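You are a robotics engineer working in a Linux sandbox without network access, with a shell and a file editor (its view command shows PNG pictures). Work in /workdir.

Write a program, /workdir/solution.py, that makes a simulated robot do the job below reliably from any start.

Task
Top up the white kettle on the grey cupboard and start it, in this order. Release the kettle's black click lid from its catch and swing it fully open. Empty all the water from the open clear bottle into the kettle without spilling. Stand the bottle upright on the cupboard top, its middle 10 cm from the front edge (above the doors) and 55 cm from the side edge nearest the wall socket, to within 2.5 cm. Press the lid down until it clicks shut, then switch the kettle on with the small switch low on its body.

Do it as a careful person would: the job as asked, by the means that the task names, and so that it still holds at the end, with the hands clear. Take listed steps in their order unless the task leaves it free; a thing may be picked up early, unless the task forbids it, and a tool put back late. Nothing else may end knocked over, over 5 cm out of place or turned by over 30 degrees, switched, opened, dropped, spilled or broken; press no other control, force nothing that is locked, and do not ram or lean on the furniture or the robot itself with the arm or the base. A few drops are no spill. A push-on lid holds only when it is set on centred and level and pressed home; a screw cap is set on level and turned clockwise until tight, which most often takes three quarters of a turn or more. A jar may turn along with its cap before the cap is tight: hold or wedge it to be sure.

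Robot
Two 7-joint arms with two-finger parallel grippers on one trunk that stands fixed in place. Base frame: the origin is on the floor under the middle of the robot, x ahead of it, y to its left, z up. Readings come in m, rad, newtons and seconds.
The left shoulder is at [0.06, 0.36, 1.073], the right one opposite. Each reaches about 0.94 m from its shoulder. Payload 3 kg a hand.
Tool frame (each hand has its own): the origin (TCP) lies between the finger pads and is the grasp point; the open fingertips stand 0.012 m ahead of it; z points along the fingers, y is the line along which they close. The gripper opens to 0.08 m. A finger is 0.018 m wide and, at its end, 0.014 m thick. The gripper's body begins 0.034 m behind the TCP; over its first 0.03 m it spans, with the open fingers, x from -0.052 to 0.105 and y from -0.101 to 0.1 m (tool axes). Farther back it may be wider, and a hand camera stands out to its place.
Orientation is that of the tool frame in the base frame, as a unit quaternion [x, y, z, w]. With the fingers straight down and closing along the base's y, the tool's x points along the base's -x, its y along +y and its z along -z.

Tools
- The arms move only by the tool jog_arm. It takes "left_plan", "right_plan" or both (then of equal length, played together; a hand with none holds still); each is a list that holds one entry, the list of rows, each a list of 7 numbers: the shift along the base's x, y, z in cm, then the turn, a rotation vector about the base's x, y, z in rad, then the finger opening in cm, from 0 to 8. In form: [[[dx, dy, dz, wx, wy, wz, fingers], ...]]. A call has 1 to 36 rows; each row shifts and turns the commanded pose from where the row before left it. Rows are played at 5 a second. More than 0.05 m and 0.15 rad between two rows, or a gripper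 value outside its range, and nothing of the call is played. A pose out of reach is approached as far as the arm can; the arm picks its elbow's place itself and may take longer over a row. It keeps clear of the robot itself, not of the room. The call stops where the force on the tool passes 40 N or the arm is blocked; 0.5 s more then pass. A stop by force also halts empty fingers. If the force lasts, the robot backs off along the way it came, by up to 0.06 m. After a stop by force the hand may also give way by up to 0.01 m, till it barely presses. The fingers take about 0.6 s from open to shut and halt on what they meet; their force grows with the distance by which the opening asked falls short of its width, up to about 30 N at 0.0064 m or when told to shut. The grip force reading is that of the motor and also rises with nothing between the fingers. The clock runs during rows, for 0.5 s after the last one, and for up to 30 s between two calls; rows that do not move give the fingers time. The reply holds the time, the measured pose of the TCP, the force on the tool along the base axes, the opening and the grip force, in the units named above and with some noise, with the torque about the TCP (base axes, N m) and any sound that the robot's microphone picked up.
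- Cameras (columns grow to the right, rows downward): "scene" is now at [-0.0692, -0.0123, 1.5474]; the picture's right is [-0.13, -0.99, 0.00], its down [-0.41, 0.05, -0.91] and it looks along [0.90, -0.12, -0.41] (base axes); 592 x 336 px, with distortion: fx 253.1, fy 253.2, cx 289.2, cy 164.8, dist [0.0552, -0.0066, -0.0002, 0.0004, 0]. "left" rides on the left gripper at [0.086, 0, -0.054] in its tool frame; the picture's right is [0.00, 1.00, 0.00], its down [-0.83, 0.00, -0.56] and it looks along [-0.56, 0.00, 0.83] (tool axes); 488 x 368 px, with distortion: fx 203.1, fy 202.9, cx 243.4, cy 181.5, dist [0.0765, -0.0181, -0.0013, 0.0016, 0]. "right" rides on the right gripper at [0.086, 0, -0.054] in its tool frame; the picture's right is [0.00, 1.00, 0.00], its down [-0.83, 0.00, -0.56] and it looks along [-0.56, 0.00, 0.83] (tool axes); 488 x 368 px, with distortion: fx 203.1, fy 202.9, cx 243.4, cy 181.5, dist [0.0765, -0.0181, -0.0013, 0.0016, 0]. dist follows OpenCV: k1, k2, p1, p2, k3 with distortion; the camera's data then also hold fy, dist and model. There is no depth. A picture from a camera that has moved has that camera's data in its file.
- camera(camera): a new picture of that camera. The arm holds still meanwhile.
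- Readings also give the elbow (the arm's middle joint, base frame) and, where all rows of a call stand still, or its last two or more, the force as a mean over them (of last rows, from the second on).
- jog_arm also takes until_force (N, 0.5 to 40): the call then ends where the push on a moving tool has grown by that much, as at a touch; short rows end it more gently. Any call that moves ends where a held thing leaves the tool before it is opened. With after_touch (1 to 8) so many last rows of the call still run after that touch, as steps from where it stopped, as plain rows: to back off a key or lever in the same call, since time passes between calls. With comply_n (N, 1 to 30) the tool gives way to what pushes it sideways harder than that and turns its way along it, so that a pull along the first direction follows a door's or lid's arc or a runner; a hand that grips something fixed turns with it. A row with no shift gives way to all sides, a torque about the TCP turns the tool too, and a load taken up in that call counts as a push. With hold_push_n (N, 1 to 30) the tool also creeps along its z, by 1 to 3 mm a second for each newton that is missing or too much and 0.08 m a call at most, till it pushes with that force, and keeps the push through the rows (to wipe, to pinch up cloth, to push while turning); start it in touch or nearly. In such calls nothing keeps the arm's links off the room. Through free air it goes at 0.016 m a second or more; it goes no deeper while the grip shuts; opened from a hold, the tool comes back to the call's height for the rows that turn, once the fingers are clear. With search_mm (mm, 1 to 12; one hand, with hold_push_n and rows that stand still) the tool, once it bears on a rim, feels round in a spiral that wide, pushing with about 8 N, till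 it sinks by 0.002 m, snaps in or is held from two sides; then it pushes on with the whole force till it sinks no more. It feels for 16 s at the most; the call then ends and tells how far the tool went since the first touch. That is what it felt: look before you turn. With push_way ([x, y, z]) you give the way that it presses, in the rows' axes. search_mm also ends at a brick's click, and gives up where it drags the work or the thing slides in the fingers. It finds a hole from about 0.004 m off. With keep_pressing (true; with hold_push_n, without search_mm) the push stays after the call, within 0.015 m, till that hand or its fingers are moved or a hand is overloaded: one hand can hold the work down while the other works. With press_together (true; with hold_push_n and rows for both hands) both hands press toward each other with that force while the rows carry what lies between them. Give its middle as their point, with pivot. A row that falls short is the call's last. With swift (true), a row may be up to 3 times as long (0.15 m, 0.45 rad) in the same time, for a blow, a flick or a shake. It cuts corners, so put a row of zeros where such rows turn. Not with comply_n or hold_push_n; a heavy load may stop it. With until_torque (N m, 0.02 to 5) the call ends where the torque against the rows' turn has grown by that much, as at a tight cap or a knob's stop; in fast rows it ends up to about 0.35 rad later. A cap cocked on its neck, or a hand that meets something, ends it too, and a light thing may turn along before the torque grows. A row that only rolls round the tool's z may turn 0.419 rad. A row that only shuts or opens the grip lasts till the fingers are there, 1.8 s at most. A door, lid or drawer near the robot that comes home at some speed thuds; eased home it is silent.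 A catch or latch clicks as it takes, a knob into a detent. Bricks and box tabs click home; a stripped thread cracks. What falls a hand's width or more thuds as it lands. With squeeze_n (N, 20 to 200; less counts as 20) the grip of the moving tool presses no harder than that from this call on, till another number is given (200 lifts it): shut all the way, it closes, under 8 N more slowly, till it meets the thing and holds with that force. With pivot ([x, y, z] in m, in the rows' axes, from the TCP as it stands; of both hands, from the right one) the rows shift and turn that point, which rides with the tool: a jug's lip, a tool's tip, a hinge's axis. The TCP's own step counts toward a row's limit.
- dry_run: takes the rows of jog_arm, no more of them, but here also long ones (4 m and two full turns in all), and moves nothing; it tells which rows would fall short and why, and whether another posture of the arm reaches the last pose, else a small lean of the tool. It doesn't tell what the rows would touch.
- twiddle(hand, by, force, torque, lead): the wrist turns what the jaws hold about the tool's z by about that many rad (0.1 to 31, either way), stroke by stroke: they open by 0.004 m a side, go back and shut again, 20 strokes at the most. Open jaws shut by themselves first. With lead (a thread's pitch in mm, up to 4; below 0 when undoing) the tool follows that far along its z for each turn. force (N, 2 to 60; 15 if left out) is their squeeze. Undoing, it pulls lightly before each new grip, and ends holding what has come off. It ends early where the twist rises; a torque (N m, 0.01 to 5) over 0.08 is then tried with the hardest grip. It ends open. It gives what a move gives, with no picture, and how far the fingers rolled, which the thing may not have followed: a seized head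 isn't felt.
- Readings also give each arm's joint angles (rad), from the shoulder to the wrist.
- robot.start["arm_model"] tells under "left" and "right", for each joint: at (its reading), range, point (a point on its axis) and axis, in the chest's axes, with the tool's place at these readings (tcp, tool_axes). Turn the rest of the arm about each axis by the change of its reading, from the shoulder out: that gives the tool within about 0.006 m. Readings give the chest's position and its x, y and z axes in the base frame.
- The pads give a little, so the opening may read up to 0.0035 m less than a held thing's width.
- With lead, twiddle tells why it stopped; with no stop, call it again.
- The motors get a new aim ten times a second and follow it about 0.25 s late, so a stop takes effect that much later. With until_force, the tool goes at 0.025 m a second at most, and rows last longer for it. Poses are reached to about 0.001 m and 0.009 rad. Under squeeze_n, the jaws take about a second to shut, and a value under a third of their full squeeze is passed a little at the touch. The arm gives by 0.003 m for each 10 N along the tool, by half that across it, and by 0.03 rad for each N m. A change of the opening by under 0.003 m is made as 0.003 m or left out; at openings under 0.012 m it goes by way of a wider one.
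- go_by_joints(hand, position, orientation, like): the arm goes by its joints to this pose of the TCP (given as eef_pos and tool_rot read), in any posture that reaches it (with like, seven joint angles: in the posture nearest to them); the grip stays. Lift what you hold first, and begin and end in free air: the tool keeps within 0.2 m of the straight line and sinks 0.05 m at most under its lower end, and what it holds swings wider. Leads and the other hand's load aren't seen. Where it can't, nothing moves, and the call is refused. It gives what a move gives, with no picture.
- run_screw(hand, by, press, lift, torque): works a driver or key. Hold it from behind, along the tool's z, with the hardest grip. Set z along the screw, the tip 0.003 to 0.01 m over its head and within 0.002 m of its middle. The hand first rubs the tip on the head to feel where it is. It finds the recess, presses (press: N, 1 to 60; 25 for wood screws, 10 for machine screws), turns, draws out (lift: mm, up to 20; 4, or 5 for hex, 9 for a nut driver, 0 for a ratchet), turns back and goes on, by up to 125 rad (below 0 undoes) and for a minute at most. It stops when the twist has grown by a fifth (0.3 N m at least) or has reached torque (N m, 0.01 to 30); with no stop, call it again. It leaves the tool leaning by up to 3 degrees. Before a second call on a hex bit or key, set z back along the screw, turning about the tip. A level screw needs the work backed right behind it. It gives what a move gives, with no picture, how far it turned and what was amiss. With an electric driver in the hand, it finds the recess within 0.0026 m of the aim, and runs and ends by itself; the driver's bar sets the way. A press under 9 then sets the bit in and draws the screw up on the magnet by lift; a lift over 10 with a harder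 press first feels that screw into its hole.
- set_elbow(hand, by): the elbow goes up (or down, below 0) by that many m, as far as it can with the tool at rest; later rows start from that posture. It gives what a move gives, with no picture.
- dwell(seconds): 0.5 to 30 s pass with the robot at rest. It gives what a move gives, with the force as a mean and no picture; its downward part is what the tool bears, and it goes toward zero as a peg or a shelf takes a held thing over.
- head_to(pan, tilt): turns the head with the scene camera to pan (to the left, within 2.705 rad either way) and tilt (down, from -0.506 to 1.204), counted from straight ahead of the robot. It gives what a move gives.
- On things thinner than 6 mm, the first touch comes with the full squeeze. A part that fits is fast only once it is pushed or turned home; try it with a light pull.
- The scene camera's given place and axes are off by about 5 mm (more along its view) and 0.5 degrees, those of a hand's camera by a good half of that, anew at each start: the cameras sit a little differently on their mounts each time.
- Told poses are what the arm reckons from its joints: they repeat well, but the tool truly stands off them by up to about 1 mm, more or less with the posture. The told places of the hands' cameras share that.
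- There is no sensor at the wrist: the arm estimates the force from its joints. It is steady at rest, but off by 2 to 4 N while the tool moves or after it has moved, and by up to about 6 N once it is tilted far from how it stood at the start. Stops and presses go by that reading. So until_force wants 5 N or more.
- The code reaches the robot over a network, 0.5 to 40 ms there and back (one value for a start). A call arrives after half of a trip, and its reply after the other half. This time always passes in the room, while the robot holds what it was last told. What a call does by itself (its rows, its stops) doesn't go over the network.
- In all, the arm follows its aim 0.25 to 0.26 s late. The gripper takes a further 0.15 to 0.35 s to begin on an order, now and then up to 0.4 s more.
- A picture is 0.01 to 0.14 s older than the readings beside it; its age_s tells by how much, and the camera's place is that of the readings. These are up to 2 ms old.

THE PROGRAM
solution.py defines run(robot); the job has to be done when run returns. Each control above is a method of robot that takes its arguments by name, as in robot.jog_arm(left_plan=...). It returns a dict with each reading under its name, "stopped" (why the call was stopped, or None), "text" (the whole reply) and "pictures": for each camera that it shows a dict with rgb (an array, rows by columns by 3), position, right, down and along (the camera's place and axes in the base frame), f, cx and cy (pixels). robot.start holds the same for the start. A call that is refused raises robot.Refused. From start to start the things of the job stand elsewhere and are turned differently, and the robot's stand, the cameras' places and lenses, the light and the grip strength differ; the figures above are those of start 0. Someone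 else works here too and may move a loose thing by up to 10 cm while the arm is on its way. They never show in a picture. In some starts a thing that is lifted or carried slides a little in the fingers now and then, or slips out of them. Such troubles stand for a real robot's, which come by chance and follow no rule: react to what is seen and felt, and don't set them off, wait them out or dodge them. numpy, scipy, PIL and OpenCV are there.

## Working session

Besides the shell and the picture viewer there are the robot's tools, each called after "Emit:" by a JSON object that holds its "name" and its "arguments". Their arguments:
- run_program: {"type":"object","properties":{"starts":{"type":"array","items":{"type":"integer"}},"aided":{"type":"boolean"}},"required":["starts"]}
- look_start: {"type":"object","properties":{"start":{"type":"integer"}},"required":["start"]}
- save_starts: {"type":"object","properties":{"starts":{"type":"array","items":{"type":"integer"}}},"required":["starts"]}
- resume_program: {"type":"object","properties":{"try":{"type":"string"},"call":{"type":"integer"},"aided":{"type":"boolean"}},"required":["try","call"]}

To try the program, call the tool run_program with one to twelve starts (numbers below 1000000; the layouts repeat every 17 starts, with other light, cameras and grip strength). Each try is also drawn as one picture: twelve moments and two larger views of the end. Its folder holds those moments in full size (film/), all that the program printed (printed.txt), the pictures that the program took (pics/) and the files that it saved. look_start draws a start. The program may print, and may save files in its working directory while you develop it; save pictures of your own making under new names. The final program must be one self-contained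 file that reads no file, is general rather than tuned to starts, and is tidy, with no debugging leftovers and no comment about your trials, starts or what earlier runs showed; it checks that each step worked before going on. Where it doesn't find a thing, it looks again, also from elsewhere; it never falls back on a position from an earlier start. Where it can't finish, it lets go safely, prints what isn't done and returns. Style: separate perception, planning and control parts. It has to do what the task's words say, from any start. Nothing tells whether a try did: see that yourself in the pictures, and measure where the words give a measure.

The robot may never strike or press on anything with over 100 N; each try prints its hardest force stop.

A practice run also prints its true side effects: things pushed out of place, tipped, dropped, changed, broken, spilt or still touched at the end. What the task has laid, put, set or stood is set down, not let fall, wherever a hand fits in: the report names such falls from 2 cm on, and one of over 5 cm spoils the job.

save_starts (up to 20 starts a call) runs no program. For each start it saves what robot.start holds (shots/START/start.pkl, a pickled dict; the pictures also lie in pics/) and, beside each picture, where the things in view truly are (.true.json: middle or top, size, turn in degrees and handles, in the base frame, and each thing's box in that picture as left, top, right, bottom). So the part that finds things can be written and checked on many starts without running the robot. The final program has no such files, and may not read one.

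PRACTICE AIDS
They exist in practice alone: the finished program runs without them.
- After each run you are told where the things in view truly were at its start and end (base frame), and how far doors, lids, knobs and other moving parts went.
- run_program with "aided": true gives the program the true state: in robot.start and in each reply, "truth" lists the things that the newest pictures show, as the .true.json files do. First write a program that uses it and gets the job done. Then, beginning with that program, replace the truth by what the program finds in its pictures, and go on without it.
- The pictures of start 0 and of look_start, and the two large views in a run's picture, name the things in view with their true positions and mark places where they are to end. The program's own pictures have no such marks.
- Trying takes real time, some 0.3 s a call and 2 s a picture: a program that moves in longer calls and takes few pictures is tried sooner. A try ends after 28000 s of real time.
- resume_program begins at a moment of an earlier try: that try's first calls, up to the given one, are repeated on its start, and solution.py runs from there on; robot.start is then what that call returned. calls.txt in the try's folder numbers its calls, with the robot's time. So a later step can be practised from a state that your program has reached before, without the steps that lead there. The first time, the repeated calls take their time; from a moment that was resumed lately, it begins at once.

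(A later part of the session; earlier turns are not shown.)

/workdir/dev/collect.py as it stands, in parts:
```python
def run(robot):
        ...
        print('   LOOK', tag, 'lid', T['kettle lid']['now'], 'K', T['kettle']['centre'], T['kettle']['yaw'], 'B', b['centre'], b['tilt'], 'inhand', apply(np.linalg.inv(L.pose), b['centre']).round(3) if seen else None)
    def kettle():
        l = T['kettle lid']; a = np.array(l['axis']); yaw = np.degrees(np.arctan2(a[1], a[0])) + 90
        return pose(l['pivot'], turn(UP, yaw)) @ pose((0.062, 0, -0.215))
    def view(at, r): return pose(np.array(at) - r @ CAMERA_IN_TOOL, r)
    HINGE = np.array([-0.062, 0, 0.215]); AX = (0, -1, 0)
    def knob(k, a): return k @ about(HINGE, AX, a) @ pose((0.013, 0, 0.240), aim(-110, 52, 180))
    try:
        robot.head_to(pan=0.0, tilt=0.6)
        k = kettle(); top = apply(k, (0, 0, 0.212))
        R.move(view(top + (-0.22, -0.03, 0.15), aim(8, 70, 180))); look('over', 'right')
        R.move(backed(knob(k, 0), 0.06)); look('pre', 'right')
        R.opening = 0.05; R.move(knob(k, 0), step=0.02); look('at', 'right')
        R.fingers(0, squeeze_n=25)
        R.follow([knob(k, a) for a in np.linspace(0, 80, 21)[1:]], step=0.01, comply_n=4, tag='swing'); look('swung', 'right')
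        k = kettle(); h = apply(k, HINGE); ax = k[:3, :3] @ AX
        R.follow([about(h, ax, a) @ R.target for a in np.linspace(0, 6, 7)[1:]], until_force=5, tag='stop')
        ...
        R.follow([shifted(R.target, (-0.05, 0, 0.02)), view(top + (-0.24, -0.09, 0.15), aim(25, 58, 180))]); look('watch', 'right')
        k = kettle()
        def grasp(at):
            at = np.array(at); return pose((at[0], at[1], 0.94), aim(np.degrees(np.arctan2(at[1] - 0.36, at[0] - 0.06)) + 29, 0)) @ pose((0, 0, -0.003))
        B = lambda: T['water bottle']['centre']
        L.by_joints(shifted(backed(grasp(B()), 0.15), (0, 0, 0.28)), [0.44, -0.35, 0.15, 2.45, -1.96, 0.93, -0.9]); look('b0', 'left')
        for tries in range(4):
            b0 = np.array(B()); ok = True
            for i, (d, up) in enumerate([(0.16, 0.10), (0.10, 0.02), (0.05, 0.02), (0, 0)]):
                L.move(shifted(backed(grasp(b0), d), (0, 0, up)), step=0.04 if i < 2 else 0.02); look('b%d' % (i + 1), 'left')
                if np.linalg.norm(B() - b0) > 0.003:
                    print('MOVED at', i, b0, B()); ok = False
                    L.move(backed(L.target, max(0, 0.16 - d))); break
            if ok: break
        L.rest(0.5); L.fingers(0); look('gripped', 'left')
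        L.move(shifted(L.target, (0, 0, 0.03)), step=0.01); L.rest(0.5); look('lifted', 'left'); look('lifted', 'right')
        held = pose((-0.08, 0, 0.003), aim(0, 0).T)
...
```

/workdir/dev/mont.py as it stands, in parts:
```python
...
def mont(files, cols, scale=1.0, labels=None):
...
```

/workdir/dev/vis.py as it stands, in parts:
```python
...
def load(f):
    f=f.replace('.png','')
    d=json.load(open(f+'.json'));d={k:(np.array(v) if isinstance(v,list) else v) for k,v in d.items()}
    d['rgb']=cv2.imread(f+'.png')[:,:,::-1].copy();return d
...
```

```bash
cd /workdir; cat > dev/rec.py <<'E'
import pickle, cv2, numpy as np
def loadrec(run):
    rec=pickle.load(open('runs/%s/rec.pkl'%run,'rb'))
    for r in rec: r['pic']['rgb']=cv2.imdecode(r['pic']['rgb'],1)
    return rec
E
python3 -c "
import sys; sys.path.insert(0,'dev')
from rec import *; from mont import mont
rec=loadrec('011_start1')
print([(r['tag'],r['cam']) for r in rec])
ims=[r['pic']['rgb'][:,:,::-1].copy() for r in rec]
cv2.imwrite('/tmp/a.png',mont(ims[:16],4,0.8,[r['tag']+r['cam'] for r in rec[:16]]))
cv2.imwrite('/tmp/b.png',mont(ims[16:],5,0.65,[r['tag']+r['cam'] for r in rec[16:]]))
"; cat runs/011_start1/printed.txt | cut -c1-220 | head -120
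```

```text
[('start', 'scene'), ('start', 'right'), ('start', 'left'), ('over', 'right'), ('pre', 'right'), ('at', 'right'), ('swung', 'right'), ('opened', 'right'), ('watch', 'right'), ('b0', 'left'), ('b1', 'left'), ('b2', 'left'), ('b3', 'left'), ('b4', 'left'), ('gripped', 'left'), ('lifted', 'left'), ('lifted', 'right'), ('ready', 'right'), ('ready', 'left'), ('p25', 'right'), ('p55', 'right'), ('p65', 'right'), ('p75', 'right'), ('p85', 'right'), ('p95', 'right'), ('p105', 'right'), ('p115', 'right'), ('p125', 'right'), ('empty', 'left'), ('back', 'right'), ('over_goal', 'right'), ('over_goal', 'left'), ('over_goal', 'scene'), ('released', 'left'), ('placed', 'left'), ('pre2', 'right'), ('shut', 'right'), ('switch', 'right'), ('on', 'right')]
 t 3.5 r [0.7368, -0.1675, 1.2012] e 1.7 0.005 F [0.9, 0.4, -0.9] w 0.0799 0.0 q [0.2, 0.3, 0.2, 1.5, -0.1, 1.0, 0.2]  
   LOOK over lid -0.0 K [0.86, -0.183, 0.974] -90.0 B [0.73, 0.073, 0.966] 0 inhand [-0.255 -0.026  0.385]
 t 5.8 r [0.8247, -0.1271, 1.1465] e 1.2 0.006 F [-1.2, 2.4, -0.4] w 0.0799 0.1 q [0.4, 0.5, -0.0, 1.3, -0.5, 0.8, 1.0]  
   LOOK pre lid -0.0 K [0.86, -0.183, 0.974] -90.0 B [0.73, 0.073, 0.966] 0 inhand [-0.255 -0.026  0.385]
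 t 7.7 r [0.8595, -0.1381, 1.1] e 1.0 0.006 F [-2.0, 0.3, -1.8] w 0.0502 0.1 q [0.4, 0.7, -0.1, 1.2, -0.5, 0.8, 1.0]  
   LOOK at lid -0.0 K [0.86, -0.183, 0.974] -90.0 B [0.73, 0.073, 0.966] 0 inhand [-0.255 -0.026  0.385]
fingers t 9.8 r [0.8596, -0.138, 1.0999] e 1.1 0.005 F [-0.8, 2.2, -0.1] w 0.0228 22.1 q [0.4, 0.7, -0.1, 1.2, -0.5, 0.8, 1.0]  
swing t 14.5 r [0.8602, -0.2248, 1.151] e 2.3 0.008 F [-0.1, 3.0, -8.6] w 0.0228 22.7 q [-0.6, 0.7, 0.9, 1.5, 0.8, 0.5, 0.1]  
   LOOK swung lid 80.5 K [0.86, -0.184, 0.974] -90.0 B [0.73, 0.073, 0.966] 0 inhand [-0.255 -0.026  0.385]
stop t 16.3 r [0.8601, -0.2319, 1.1501] e 1.0 0.009 F [2.1, 5.0, -6.8] w 0.0228 21.8 q [-0.6, 0.8, 1.0, 1.5, 0.9, 0.5, 0.1]  
fingers t 18.3 r [0.8606, -0.2307, 1.1504] e 2.2 0.014 F [2.0, 0.7, -0.4] w 0.0498 0.0 q [-0.6, 0.8, 1.0, 1.5, 0.9, 0.5, 0.1]  
 t 19.4 r [0.8251, -0.2786, 1.1658] e 0.9 0.004 F [1.1, 1.5, -1.1] w 0.0498 0.1 q [-0.8, 0.7, 1.1, 1.6, 1.0, 0.5, 0.0]  
   LOOK opened lid 82.0 K [0.86, -0.184, 0.974] -89.0 B [0.73, 0.073, 0.966] 0 inhand [-0.255 -0.026  0.385]
 t 23.2 r [0.7125, -0.1988, 1.223] e 1.3 0.008 F [0.2, -0.6, -1.7] w 0.0799 0.1 q [-0.7, 0.1, 1.0, 1.8, 0.0, 0.7, -0.2]  
   LOOK watch lid 82.0 K [0.86, -0.184, 0.974] -89.0 B [0.73, 0.073, 0.966] 0 inhand [-0.255 -0.026  0.385]
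joints t 26.6 l [0.5775, 0.0573, 1.22] e 0.4 0.006 F [1.6, -2.3, 4.4] w 0.0799 0.2 q [0.5, -0.2, 0.2, 2.3, -2.0, 0.9, -0.9]  
   LOOK b0 lid 82.0 K [0.86, -0.184, 0.974] -89.0 B [0.73, 0.073, 0.966] 0 inhand [-0.255 -0.001  0.152]
 t 28.2 l [0.5684, 0.0566, 1.0398] e 0.6 0.006 F [-0.3, -0.7, 4.1] w 0.0799 0.2 q [0.6, 0.1, 0.2, 2.4, -2.2, 1.2, -0.5]  
   LOOK b1 lid 82.0 K [0.86, -0.184, 0.974] -89.0 B [0.73, 0.073, 0.966] 0 inhand [-0.074  0.001  0.162]
 t 29.3 l [0.6281, 0.0621, 0.9599] e 0.7 0.006 F [0.1, -1.7, 3.6] w 0.0799 0.1 q [0.5, 0.4, 0.2, 2.2, -2.3, 1.2, -0.4]  
   LOOK b2 lid 82.0 K [0.86, -0.184, 0.974] -89.0 B [0.73, 0.073, 0.966] 0 inhand [0.006 0.    0.102]
 t 30.5 l [0.6777, 0.0676, 0.9596] e 0.6 0.006 F [0.9, -1.7, 3.6] w 0.0799 0.0 q [0.5, 0.5, 0.1, 2.1, -2.4, 1.2, -0.4]  
   LOOK b3 lid 82.0 K [0.86, -0.184, 0.974] -89.0 B [0.73, 0.073, 0.966] 0 inhand [0.007 0.    0.053]
 t 31.6 l [0.7277, 0.0725, 0.94] e 0.7 0.005 F [-0.2, -0.5, 3.4] w 0.0799 0.0 q [0.5, 0.6, 0.1, 1.9, -2.4, 1.1, -0.4]  
   LOOK b4 lid 82.0 K [0.86, -0.184, 0.974] -89.0 B [0.73, 0.073, 0.966] 0 inhand [ 0.026 -0.     0.002]
rest t 32.7 l [0.7276, 0.0727, 0.9398] e 0.6 0.006 F [0.0, -0.3, 3.4] w 0.0799 0.1 q [0.5, 0.6, 0.1, 1.9, -2.4, 1.1, -0.4]  
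fingers t 34.9 l [0.7275, 0.0729, 0.9399] e 0.5 0.006 F [-0.2, -0.6, 3.5] w 0.0581 43.7 q [0.5, 0.6, 0.1, 1.9, -2.4, 1.1, -0.4]  
   LOOK gripped lid 82.0 K [0.86, -0.184, 0.974] -89.0 B [0.73, 0.072, 0.966] 0 inhand [0.026 0.001 0.002]
 t 36.1 l [0.728, 0.073, 0.9689] e 1.5 0.007 F [0.1, -1.5, -1.5] w 0.0581 43.7 q [0.5, 0.5, 0.1, 2.0, -2.4, 1.1, -0.5]  
rest t 37.1 l [0.7279, 0.0729, 0.9692] e 1.2 0.005 F [-0.1, -1.6, -1.5] w 0.0581 44.0 q [0.5, 0.5, 0.1, 2.0, -2.4, 1.1, -0.5]  
   LOOK lifted lid 82.0 K [0.86, -0.184, 0.974] -89.0 B [0.731, 0.072, 0.996] 0 inhand [0.027 0.001 0.003]
   LOOK lifted lid 82.0 K [0.86, -0.184, 0.974] -89.0 B [0.731, 0.072, 0.996] 0 inhand [0.027 0.001 0.003]
 t 39.5 l [0.8048, 0.0414, 1.1305] e 1.5 0.003 F [0.7, -2.7, -0.4] w 0.0581 44.3 q [0.4, 0.5, 0.1, 1.6, -2.2, 0.8, -0.8]  
   LOOK ready lid 82.0 K [0.86, -0.184, 0.974] -89.0 B [0.807, 0.041, 1.157] 0 inhand [0.027 0.001 0.002]
   LOOK ready lid 82.0 K [0.86, -0.184, 0.974] -89.0 B [0.807, 0.041, 1.158] 0 inhand [0.028 0.001 0.002]
 t 42.8 l [0.8441, -0.0582, 1.1616] e 0.6 0.008 F [-1.0, -2.2, -0.9] w 0.0581 44.0 q [0.5, 0.8, 0.1, 1.1, -1.9, 0.8, -1.6]  
   LOOK p25 lid 82.0 K [0.86, -0.184, 0.974] -89.0 B [0.848, -0.069, 1.186] 25 inhand [0.027 0.    0.002]
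 t 48.2 l [0.8382, -0.0105, 1.1594] e 1.1 0.009 F [0.4, -1.6, 0.1] w 0.0581 44.1 q [0.5, 0.7, -0.0, 1.3, -2.0, 0.8, -2.0]  
   LOOK p55 lid 82.0 K [0.86, -0.184, 0.974] -89.0 B [0.844, -0.032, 1.175] 55 inhand [ 0.027 -0.     0.003]
 t 51.9 l [0.836, -0.0006, 1.104] e 0.6 0.011 F [-0.9, -1.8, 0.2] w 0.0581 44.6 q [0.5, 0.7, -0.0, 1.3, -2.1, 0.8, -2.0]  
   LOOK p65 lid 82.0 K [0.86, -0.184, 0.974] -89.0 B [0.842, -0.024, 1.116] 65 inhand [ 0.027 -0.001  0.003]
 t 55.6 l [0.8358, 0.0058, 1.0935] e 1.4 0.005 F [0.7, -1.5, -0.7] w 0.0581 44.5 q [0.6, 0.7, -0.1, 1.4, -2.1, 0.8, -2.2]  
   LOOK p75 lid 82.0 K [0.86, -0.184, 0.974] -89.0 B [0.842, -0.019, 1.101] 75 inhand [ 0.027 -0.001  0.003]
 t 59.4 l [0.8348, 0.0056, 1.1067] e 0.6 0.006 F [-0.9, -1.3, 0.1] w 0.0581 44.0 q [0.6, 0.7, -0.1, 1.4, -2.1, 0.8, -2.3]  
   LOOK p85 lid 81.9 K [0.86, -0.184, 0.974] -89.0 B [0.841, -0.02, 1.109] 85 inhand [0.026 0.    0.002]
 t 63.2 l [0.8359, 0.0003, 1.1184] e 0.6 0.007 F [0.1, -0.8, 1.1] w 0.0581 43.6 q [0.6, 0.7, -0.1, 1.3, -2.0, 0.8, -2.5]  
   LOOK p95 lid 81.9 K [0.86, -0.184, 0.974] -89.0 B [0.842, -0.026, 1.117] 95 inhand [ 0.027 -0.001  0.002]
 t 66.9 l [0.8377, -0.0085, 1.1401] e 0.8 0.003 F [1.2, -0.4, 3.5] w 0.0578 43.4 q [0.6, 0.7, -0.1, 1.3, -2.0, 0.7, -2.8]  
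   LOOK p105 lid 81.8 K [0.86, -0.184, 0.974] -89.0 B [0.844, -0.034, 1.134] 105 inhand [ 0.027 -0.001  0.003]
 t 70.7 l [0.8388, -0.0208, 1.1614] e 0.7 0.005 F [0.0, 0.0, 3.4] w 0.0578 42.2 q [0.6, 0.7, -0.1, 1.2, -1.9, 0.7, -3.0]  
   LOOK p115 lid 81.8 K [0.86, -0.184, 0.974] -89.0 B [0.845, -0.044, 1.151] 115 inhand [ 0.026 -0.001  0.003]
 t 74.4 l [0.8403, -0.0336, 1.18] e 1.4 0.004 F [0.4, -0.8, 3.2] w 0.0578 42.4 q [0.6, 0.7, -0.1, 1.2, -1.9, 0.7, -3.3]  
   LOOK p125 lid 81.8 K [0.86, -0.184, 0.974] -89.0 B [0.846, -0.055, 1.166] 125 inhand [ 0.026 -0.001  0.003]
rest t 77.0 l [0.8402, -0.0348, 1.1798] e 0.9 0.009 F [0.4, -1.0, 3.1] w 0.0578 42.0 q [0.6, 0.7, -0.1, 1.2, -1.9, 0.7, -3.3]  
   LOOK empty lid 81.8 K [0.86, -0.184, 0.974] -89.0 B [0.846, -0.056, 1.165] 125 inhand [ 0.026 -0.001  0.003]
 t 83.4 l [0.8038, 0.042, 1.1319] e 0.9 0.005 F [-0.5, -1.4, 4.1] w 0.0578 41.9 q [0.4, 0.5, 0.1, 1.6, -2.2, 0.8, -0.8]  
   LOOK back lid 81.8 K [0.86, -0.184, 0.974] -89.0 B [0.806, 0.042, 1.158] 0 inhand [0.026 0.    0.002]
 t 85.9 l [0.7626, 0.1995, 0.9635] e 1.6 0.004 F [1.7, -1.8, 5.3] w 0.0578 42.0 q [0.4, 0.5, -0.0, 2.0, -2.4, 1.1, -0.4]  
   LOOK over_goal lid 81.8 K [0.86, -0.184, 0.974] -89.0 B [0.765, 0.199, 0.99] 0 inhand [0.027 0.001 0.002]
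   LOOK over_goal lid 81.8 K [0.86, -0.184, 0.974] -89.0 B [0.765, 0.199, 0.99] 0 inhand [0.027 0.001 0.002]
   LOOK over_goal lid 81.8 K [0.86, -0.184, 0.974] -89.0 B [0.765, 0.199, 0.99] 0 inhand [0.027 0.001 0.002]
 t 88.8 l [0.7626, 0.1996, 0.9402] e 15.2 0.004 F [-0.2, -2.8, 4.9] w 0.0578 41.8 q [0.4, 0.6, -0.0, 2.0, -2.4, 1.1, -0.4] stopped in row 11 (left hand): the force on the tool changed by as much as was asked; the  
 t 89.7 l [0.7625, 0.1995, 0.9403] e 0.2 0.002 F [-0.4, -2.9, 4.8] w 0.062 2.7 q [0.4, 0.6, -0.0, 2.0, -2.4, 1.1, -0.4]  
 t 91.1 l [0.7625, 0.1995, 0.9403] e 0.2 0.001 F [-0.4, -2.8, 4.6] w 0.0653 0.1 q [0.4, 0.6, -0.0, 2.0, -2.4, 1.1, -0.4]  
 t 92.5 l [0.7625, 0.1995, 0.9403] e 0.2 0.000 F [-0.4, -2.9, 4.7] w 0.0683 0.1 q [0.4, 0.6, -0.0, 2.0, -2.4, 1.1, -0.4]  
fingers t 93.5 l [0.7625, 0.1994, 0.9403] e 0.2 0.002 F [-0.4, -2.8, 4.7] w 0.0799 0.1 q [0.4, 0.6, -0.0, 2.0, -2.4, 1.1, -0.4]  
   LOOK released lid 81.8 K [0.86, -0.184, 0.974] -89.0 B [0.761, 0.196, 0.966] 0 inhand [ 0.026  0.003 -0.002]
 t 95.4 l [0.6561, 0.1692, 0.9698] e 1.0 0.002 F [0.8, -2.5, 3.3] w 0.0799 0.0 q [0.5, 0.3, 0.0, 2.3, -2.3, 1.2, -0.4]  
   LOOK placed lid 81.8 K [0.86, -0.184, 0.974] -89.0 B [0.761, 0.196, 0.966] 0 inhand [-0.004  0.004  0.108]
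GOAL ERR [-0.004 -0.004]
 t 97.2 l [0.6275, 0.1912, 1.1704] e 0.9 0.003 F [-0.5, -1.5, 2.6] w 0.0799 0.0 q [0.4, -0.2, 0.0, 2.4, -2.2, 0.9, -0.7]  
 t 101.0 r [0.8262, -0.2749, 1.1743] e 2.4 0.007 F [0.5, 0.4, 0.1] w 0.0799 0.2 q [-0.8, 0.6, 1.0, 1.6, 1.0, 0.6, 0.1]  
   LOOK pre2 lid 81.8 K [0.86, -0.184, 0.974] -89.0 B [0.761, 0.196, 0.966] 0 inhand [-0.204  0.034  0.13 ]
 t 102.3 r [0.8608, -0.2283, 1.1543] e 1.7 0.004 F [0.8, 0.3, -1.4] w 0.0548 0.1 q [-0.6, 0.7, 0.9, 1.5, 0.9, 0.5, 0.1]  
fingers t 104.2 r [0.8607, -0.2291, 1.1513] e 1.6 0.008 F [0.5, 2.8, -3.6] w 0.0231 22.2 q [-0.6, 0.7, 0.9, 1.5, 0.9, 0.5, 0.1]  
swing t 108.4 r [0.859, -0.1441, 1.11] e 1.3 0.045 F [0.1, 3.6, 3.1] w 0.0231 21.8 q [0.3, 0.6, -0.0, 1.3, -0.4, 0.7, 0.9]  
press t 110.9 r [0.8587, -0.1413, 1.1013] e 11.6 0.014 F [0.4, 0.8, -1.2] w 0.0228 26.4 q [0.3, 0.6, -0.1, 1.3, -0.4, 0.7, 0.9] stopped in row 10 (right hand): the force on the tool changed by as much as was asked; the [
fingers t 112.0 r [0.8587, -0.1424, 1.1015] e 1.1 0.000 F [-0.1, 0.6, -0.1] w 0.0498 0.1 q [0.3, 0.6, -0.1, 1.3, -0.4, 0.7, 0.9]  
 t 113.1 r [0.8228, -0.1356, 1.1481] e 1.4 0.002 F [-0.6, 1.0, -2.4] w 0.0498 0.1 q [0.4, 0.5, -0.1, 1.4, -0.4, 0.7, 0.9]  
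   LOOK shut lid -0.0 K [0.861, -0.186, 0.974] -89.0 B [0.761, 0.196, 0.966] 0 inhand [-0.204  0.034  0.13 ]
 t 116.2 r [0.7239, -0.2369, 0.9768] e 1.0 0.002 F [0.2, 0.4, -0.2] w 0.0 35.3 q [-0.1, 0.3, 0.3, 2.1, 0.3, 0.3, -0.7]  
   LOOK switch lid -0.0 K [0.861, -0.186, 0.974] -89.0 B [0.761, 0.196, 0.966] 0 inhand [-0.204  0.034  0.13 ]
 t 117.6 r [0.7584, -0.2154, 0.9293] e 0.3 0.002 F [-0.4, 0.4, 0.5] w 0.0 34.6 q [-0.0, 0.5, 0.2, 1.9, 0.3, 0.2, -0.6]  
switch t 120.7 r [0.7584, -0.2165, 0.9031] e 1.2 0.002 F [-0.5, 1.6, 0.8] w 0.0 35.0 q [-0.0, 0.6, 0.3, 1.9, 0.3, 0.2, -0.7]  ['heard: click']
 t 122.6 r [0.7231, -0.237, 0.9766] e 1.5 0.004 F [0.4, 0.4, -1.6] w 0.0 35.3 q [-0.1, 0.3, 0.3, 2.1, 0.3, 0.3, -0.7]  
   LOOK on lid -0.0 K [0.861, -0.186, 0.974] -89.0 B [0.761, 0.196, 0.966] 0 inhand [-0.204  0.034  0.13 ]
 t 124.9 r [0.656, -0.2784, 1.1166] e 1.2 0.003 F [-1.0, 1.8, -1.6] w 0.0 34.6 q [-0.2, -0.1, 0.3, 2.2, 0.4, 0.6, -0.7]  
```

View /tmp/a.png

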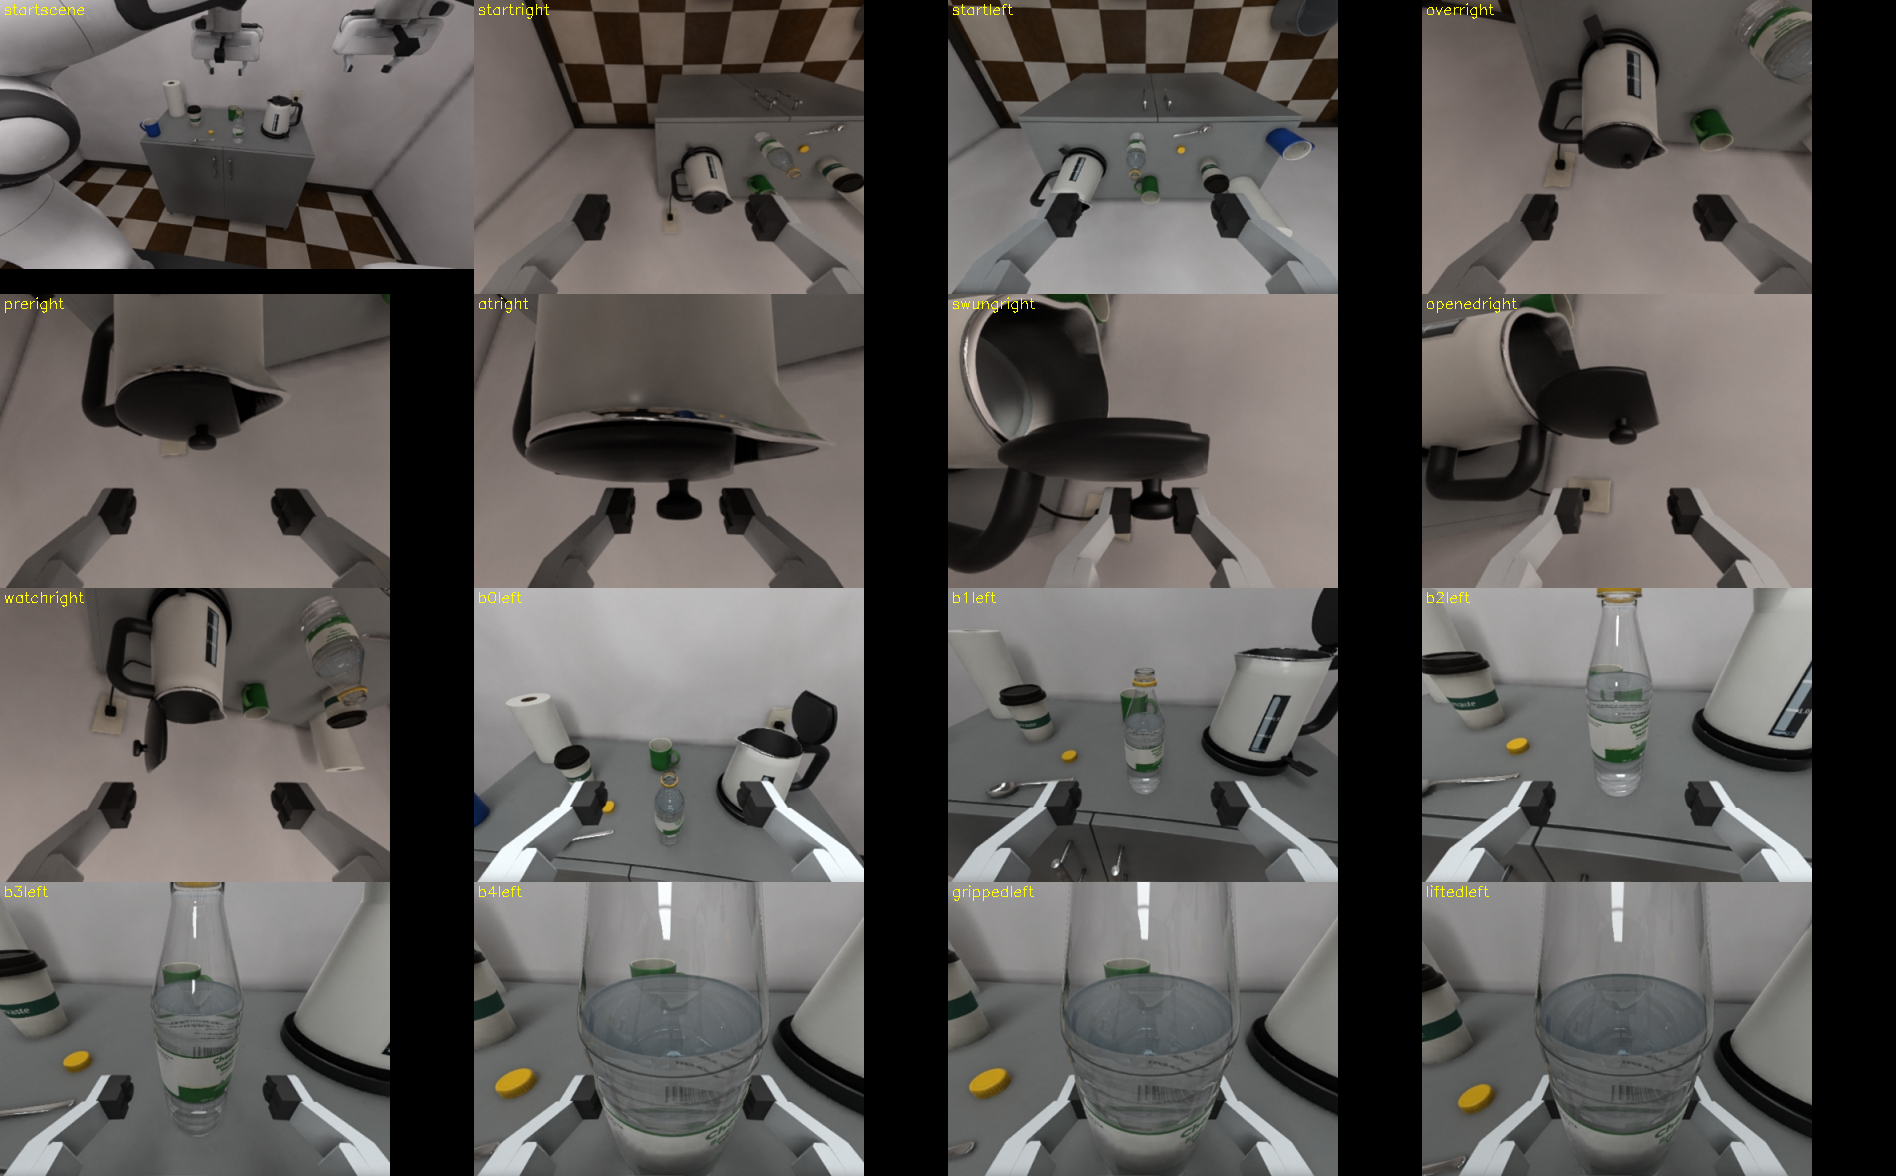

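View /tmp/b.png

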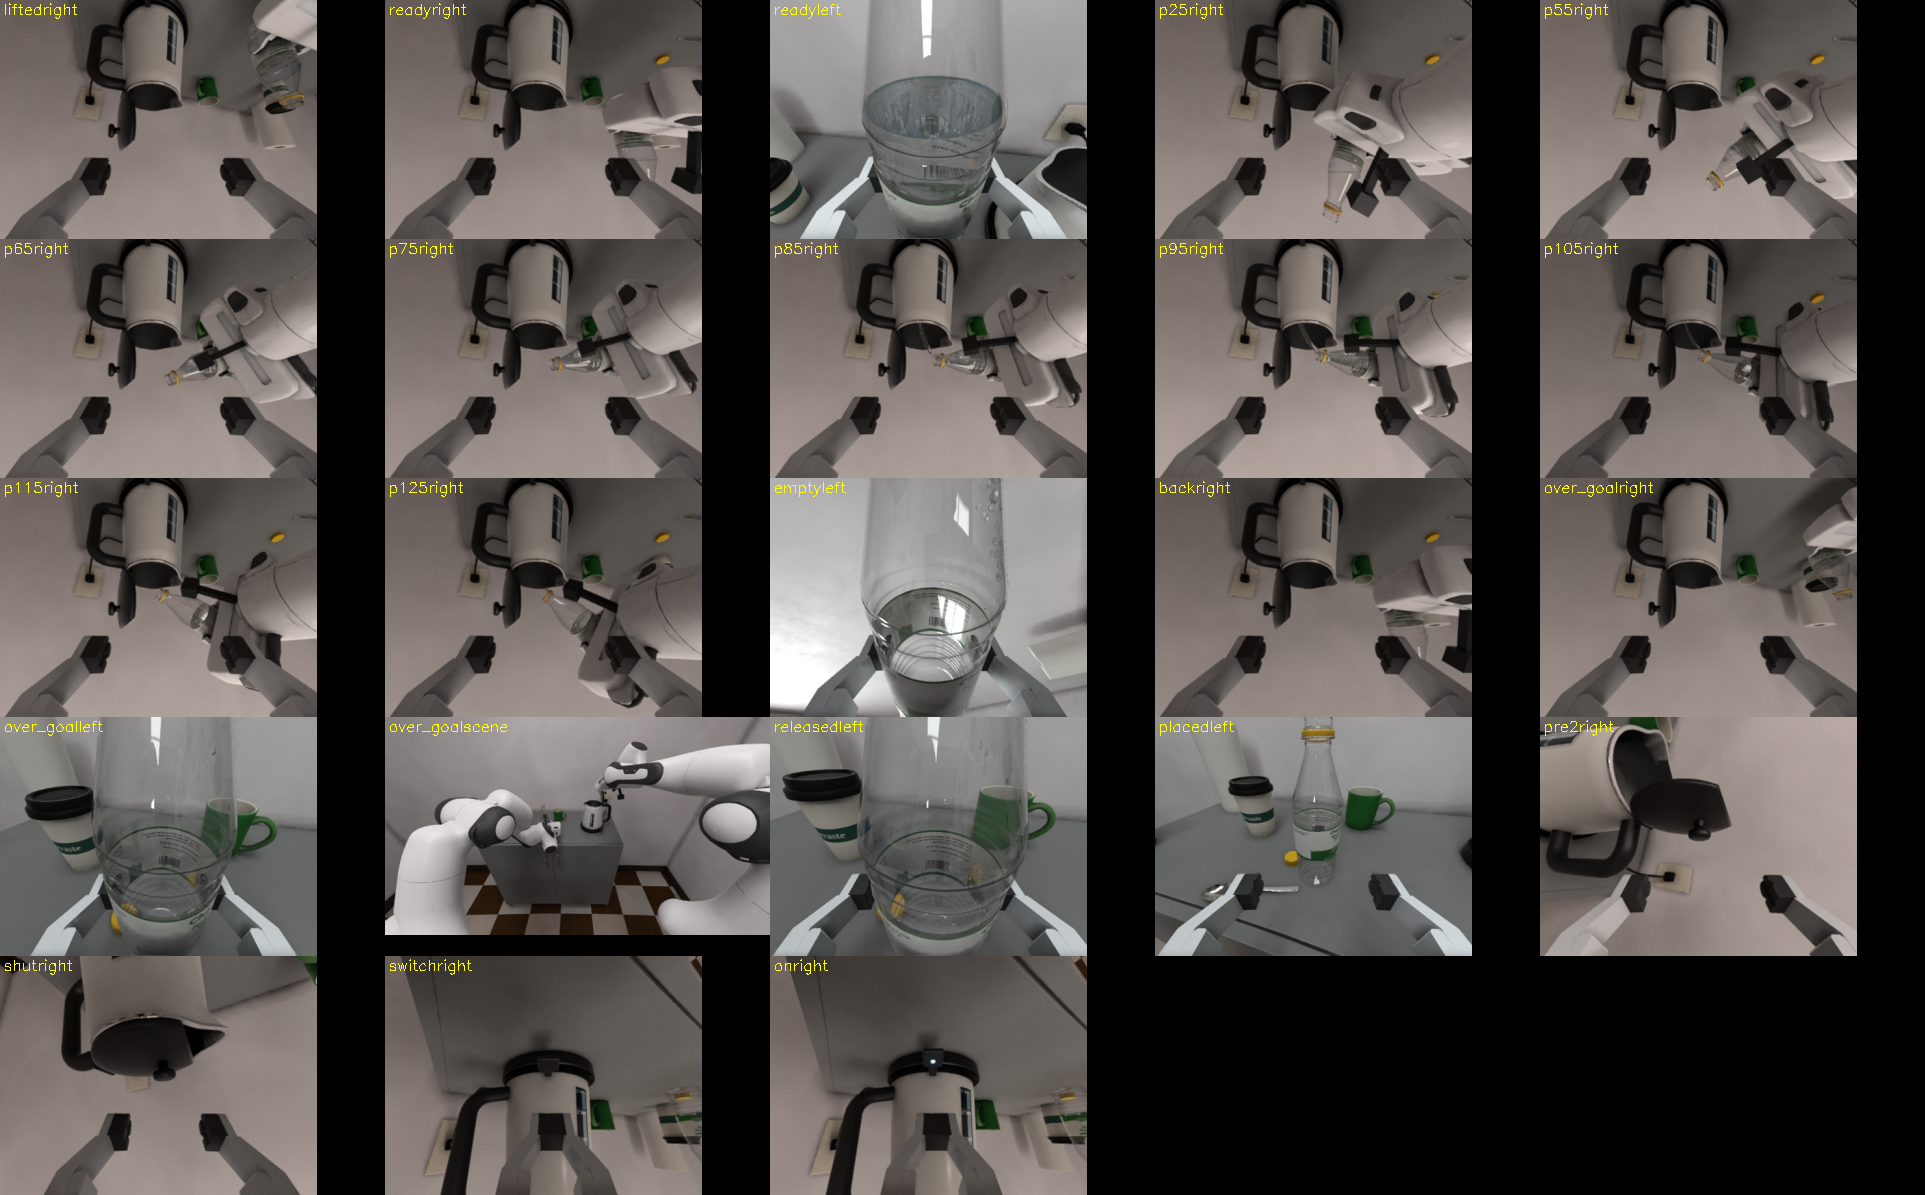

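```bash
cd /workdir; sed -i 's/\[(0.16, 0.10), (0.10, 0.02), (0.05, 0.02), (0, 0)\]/[(0.16, 0.10), (0.10, 0.055), (0.05, 0.04), (0, 0)]/' dev/collect.py; sed -i "s/        robot.head_to(pan=0.0, tilt=0.6)/        robot.head_to(pan=0.1, tilt=0.65); look('head', 'scene')/" dev/collect.py; cat dev/ctl0.py dev/collect.py > solution.py
```

```text
(no output)
```

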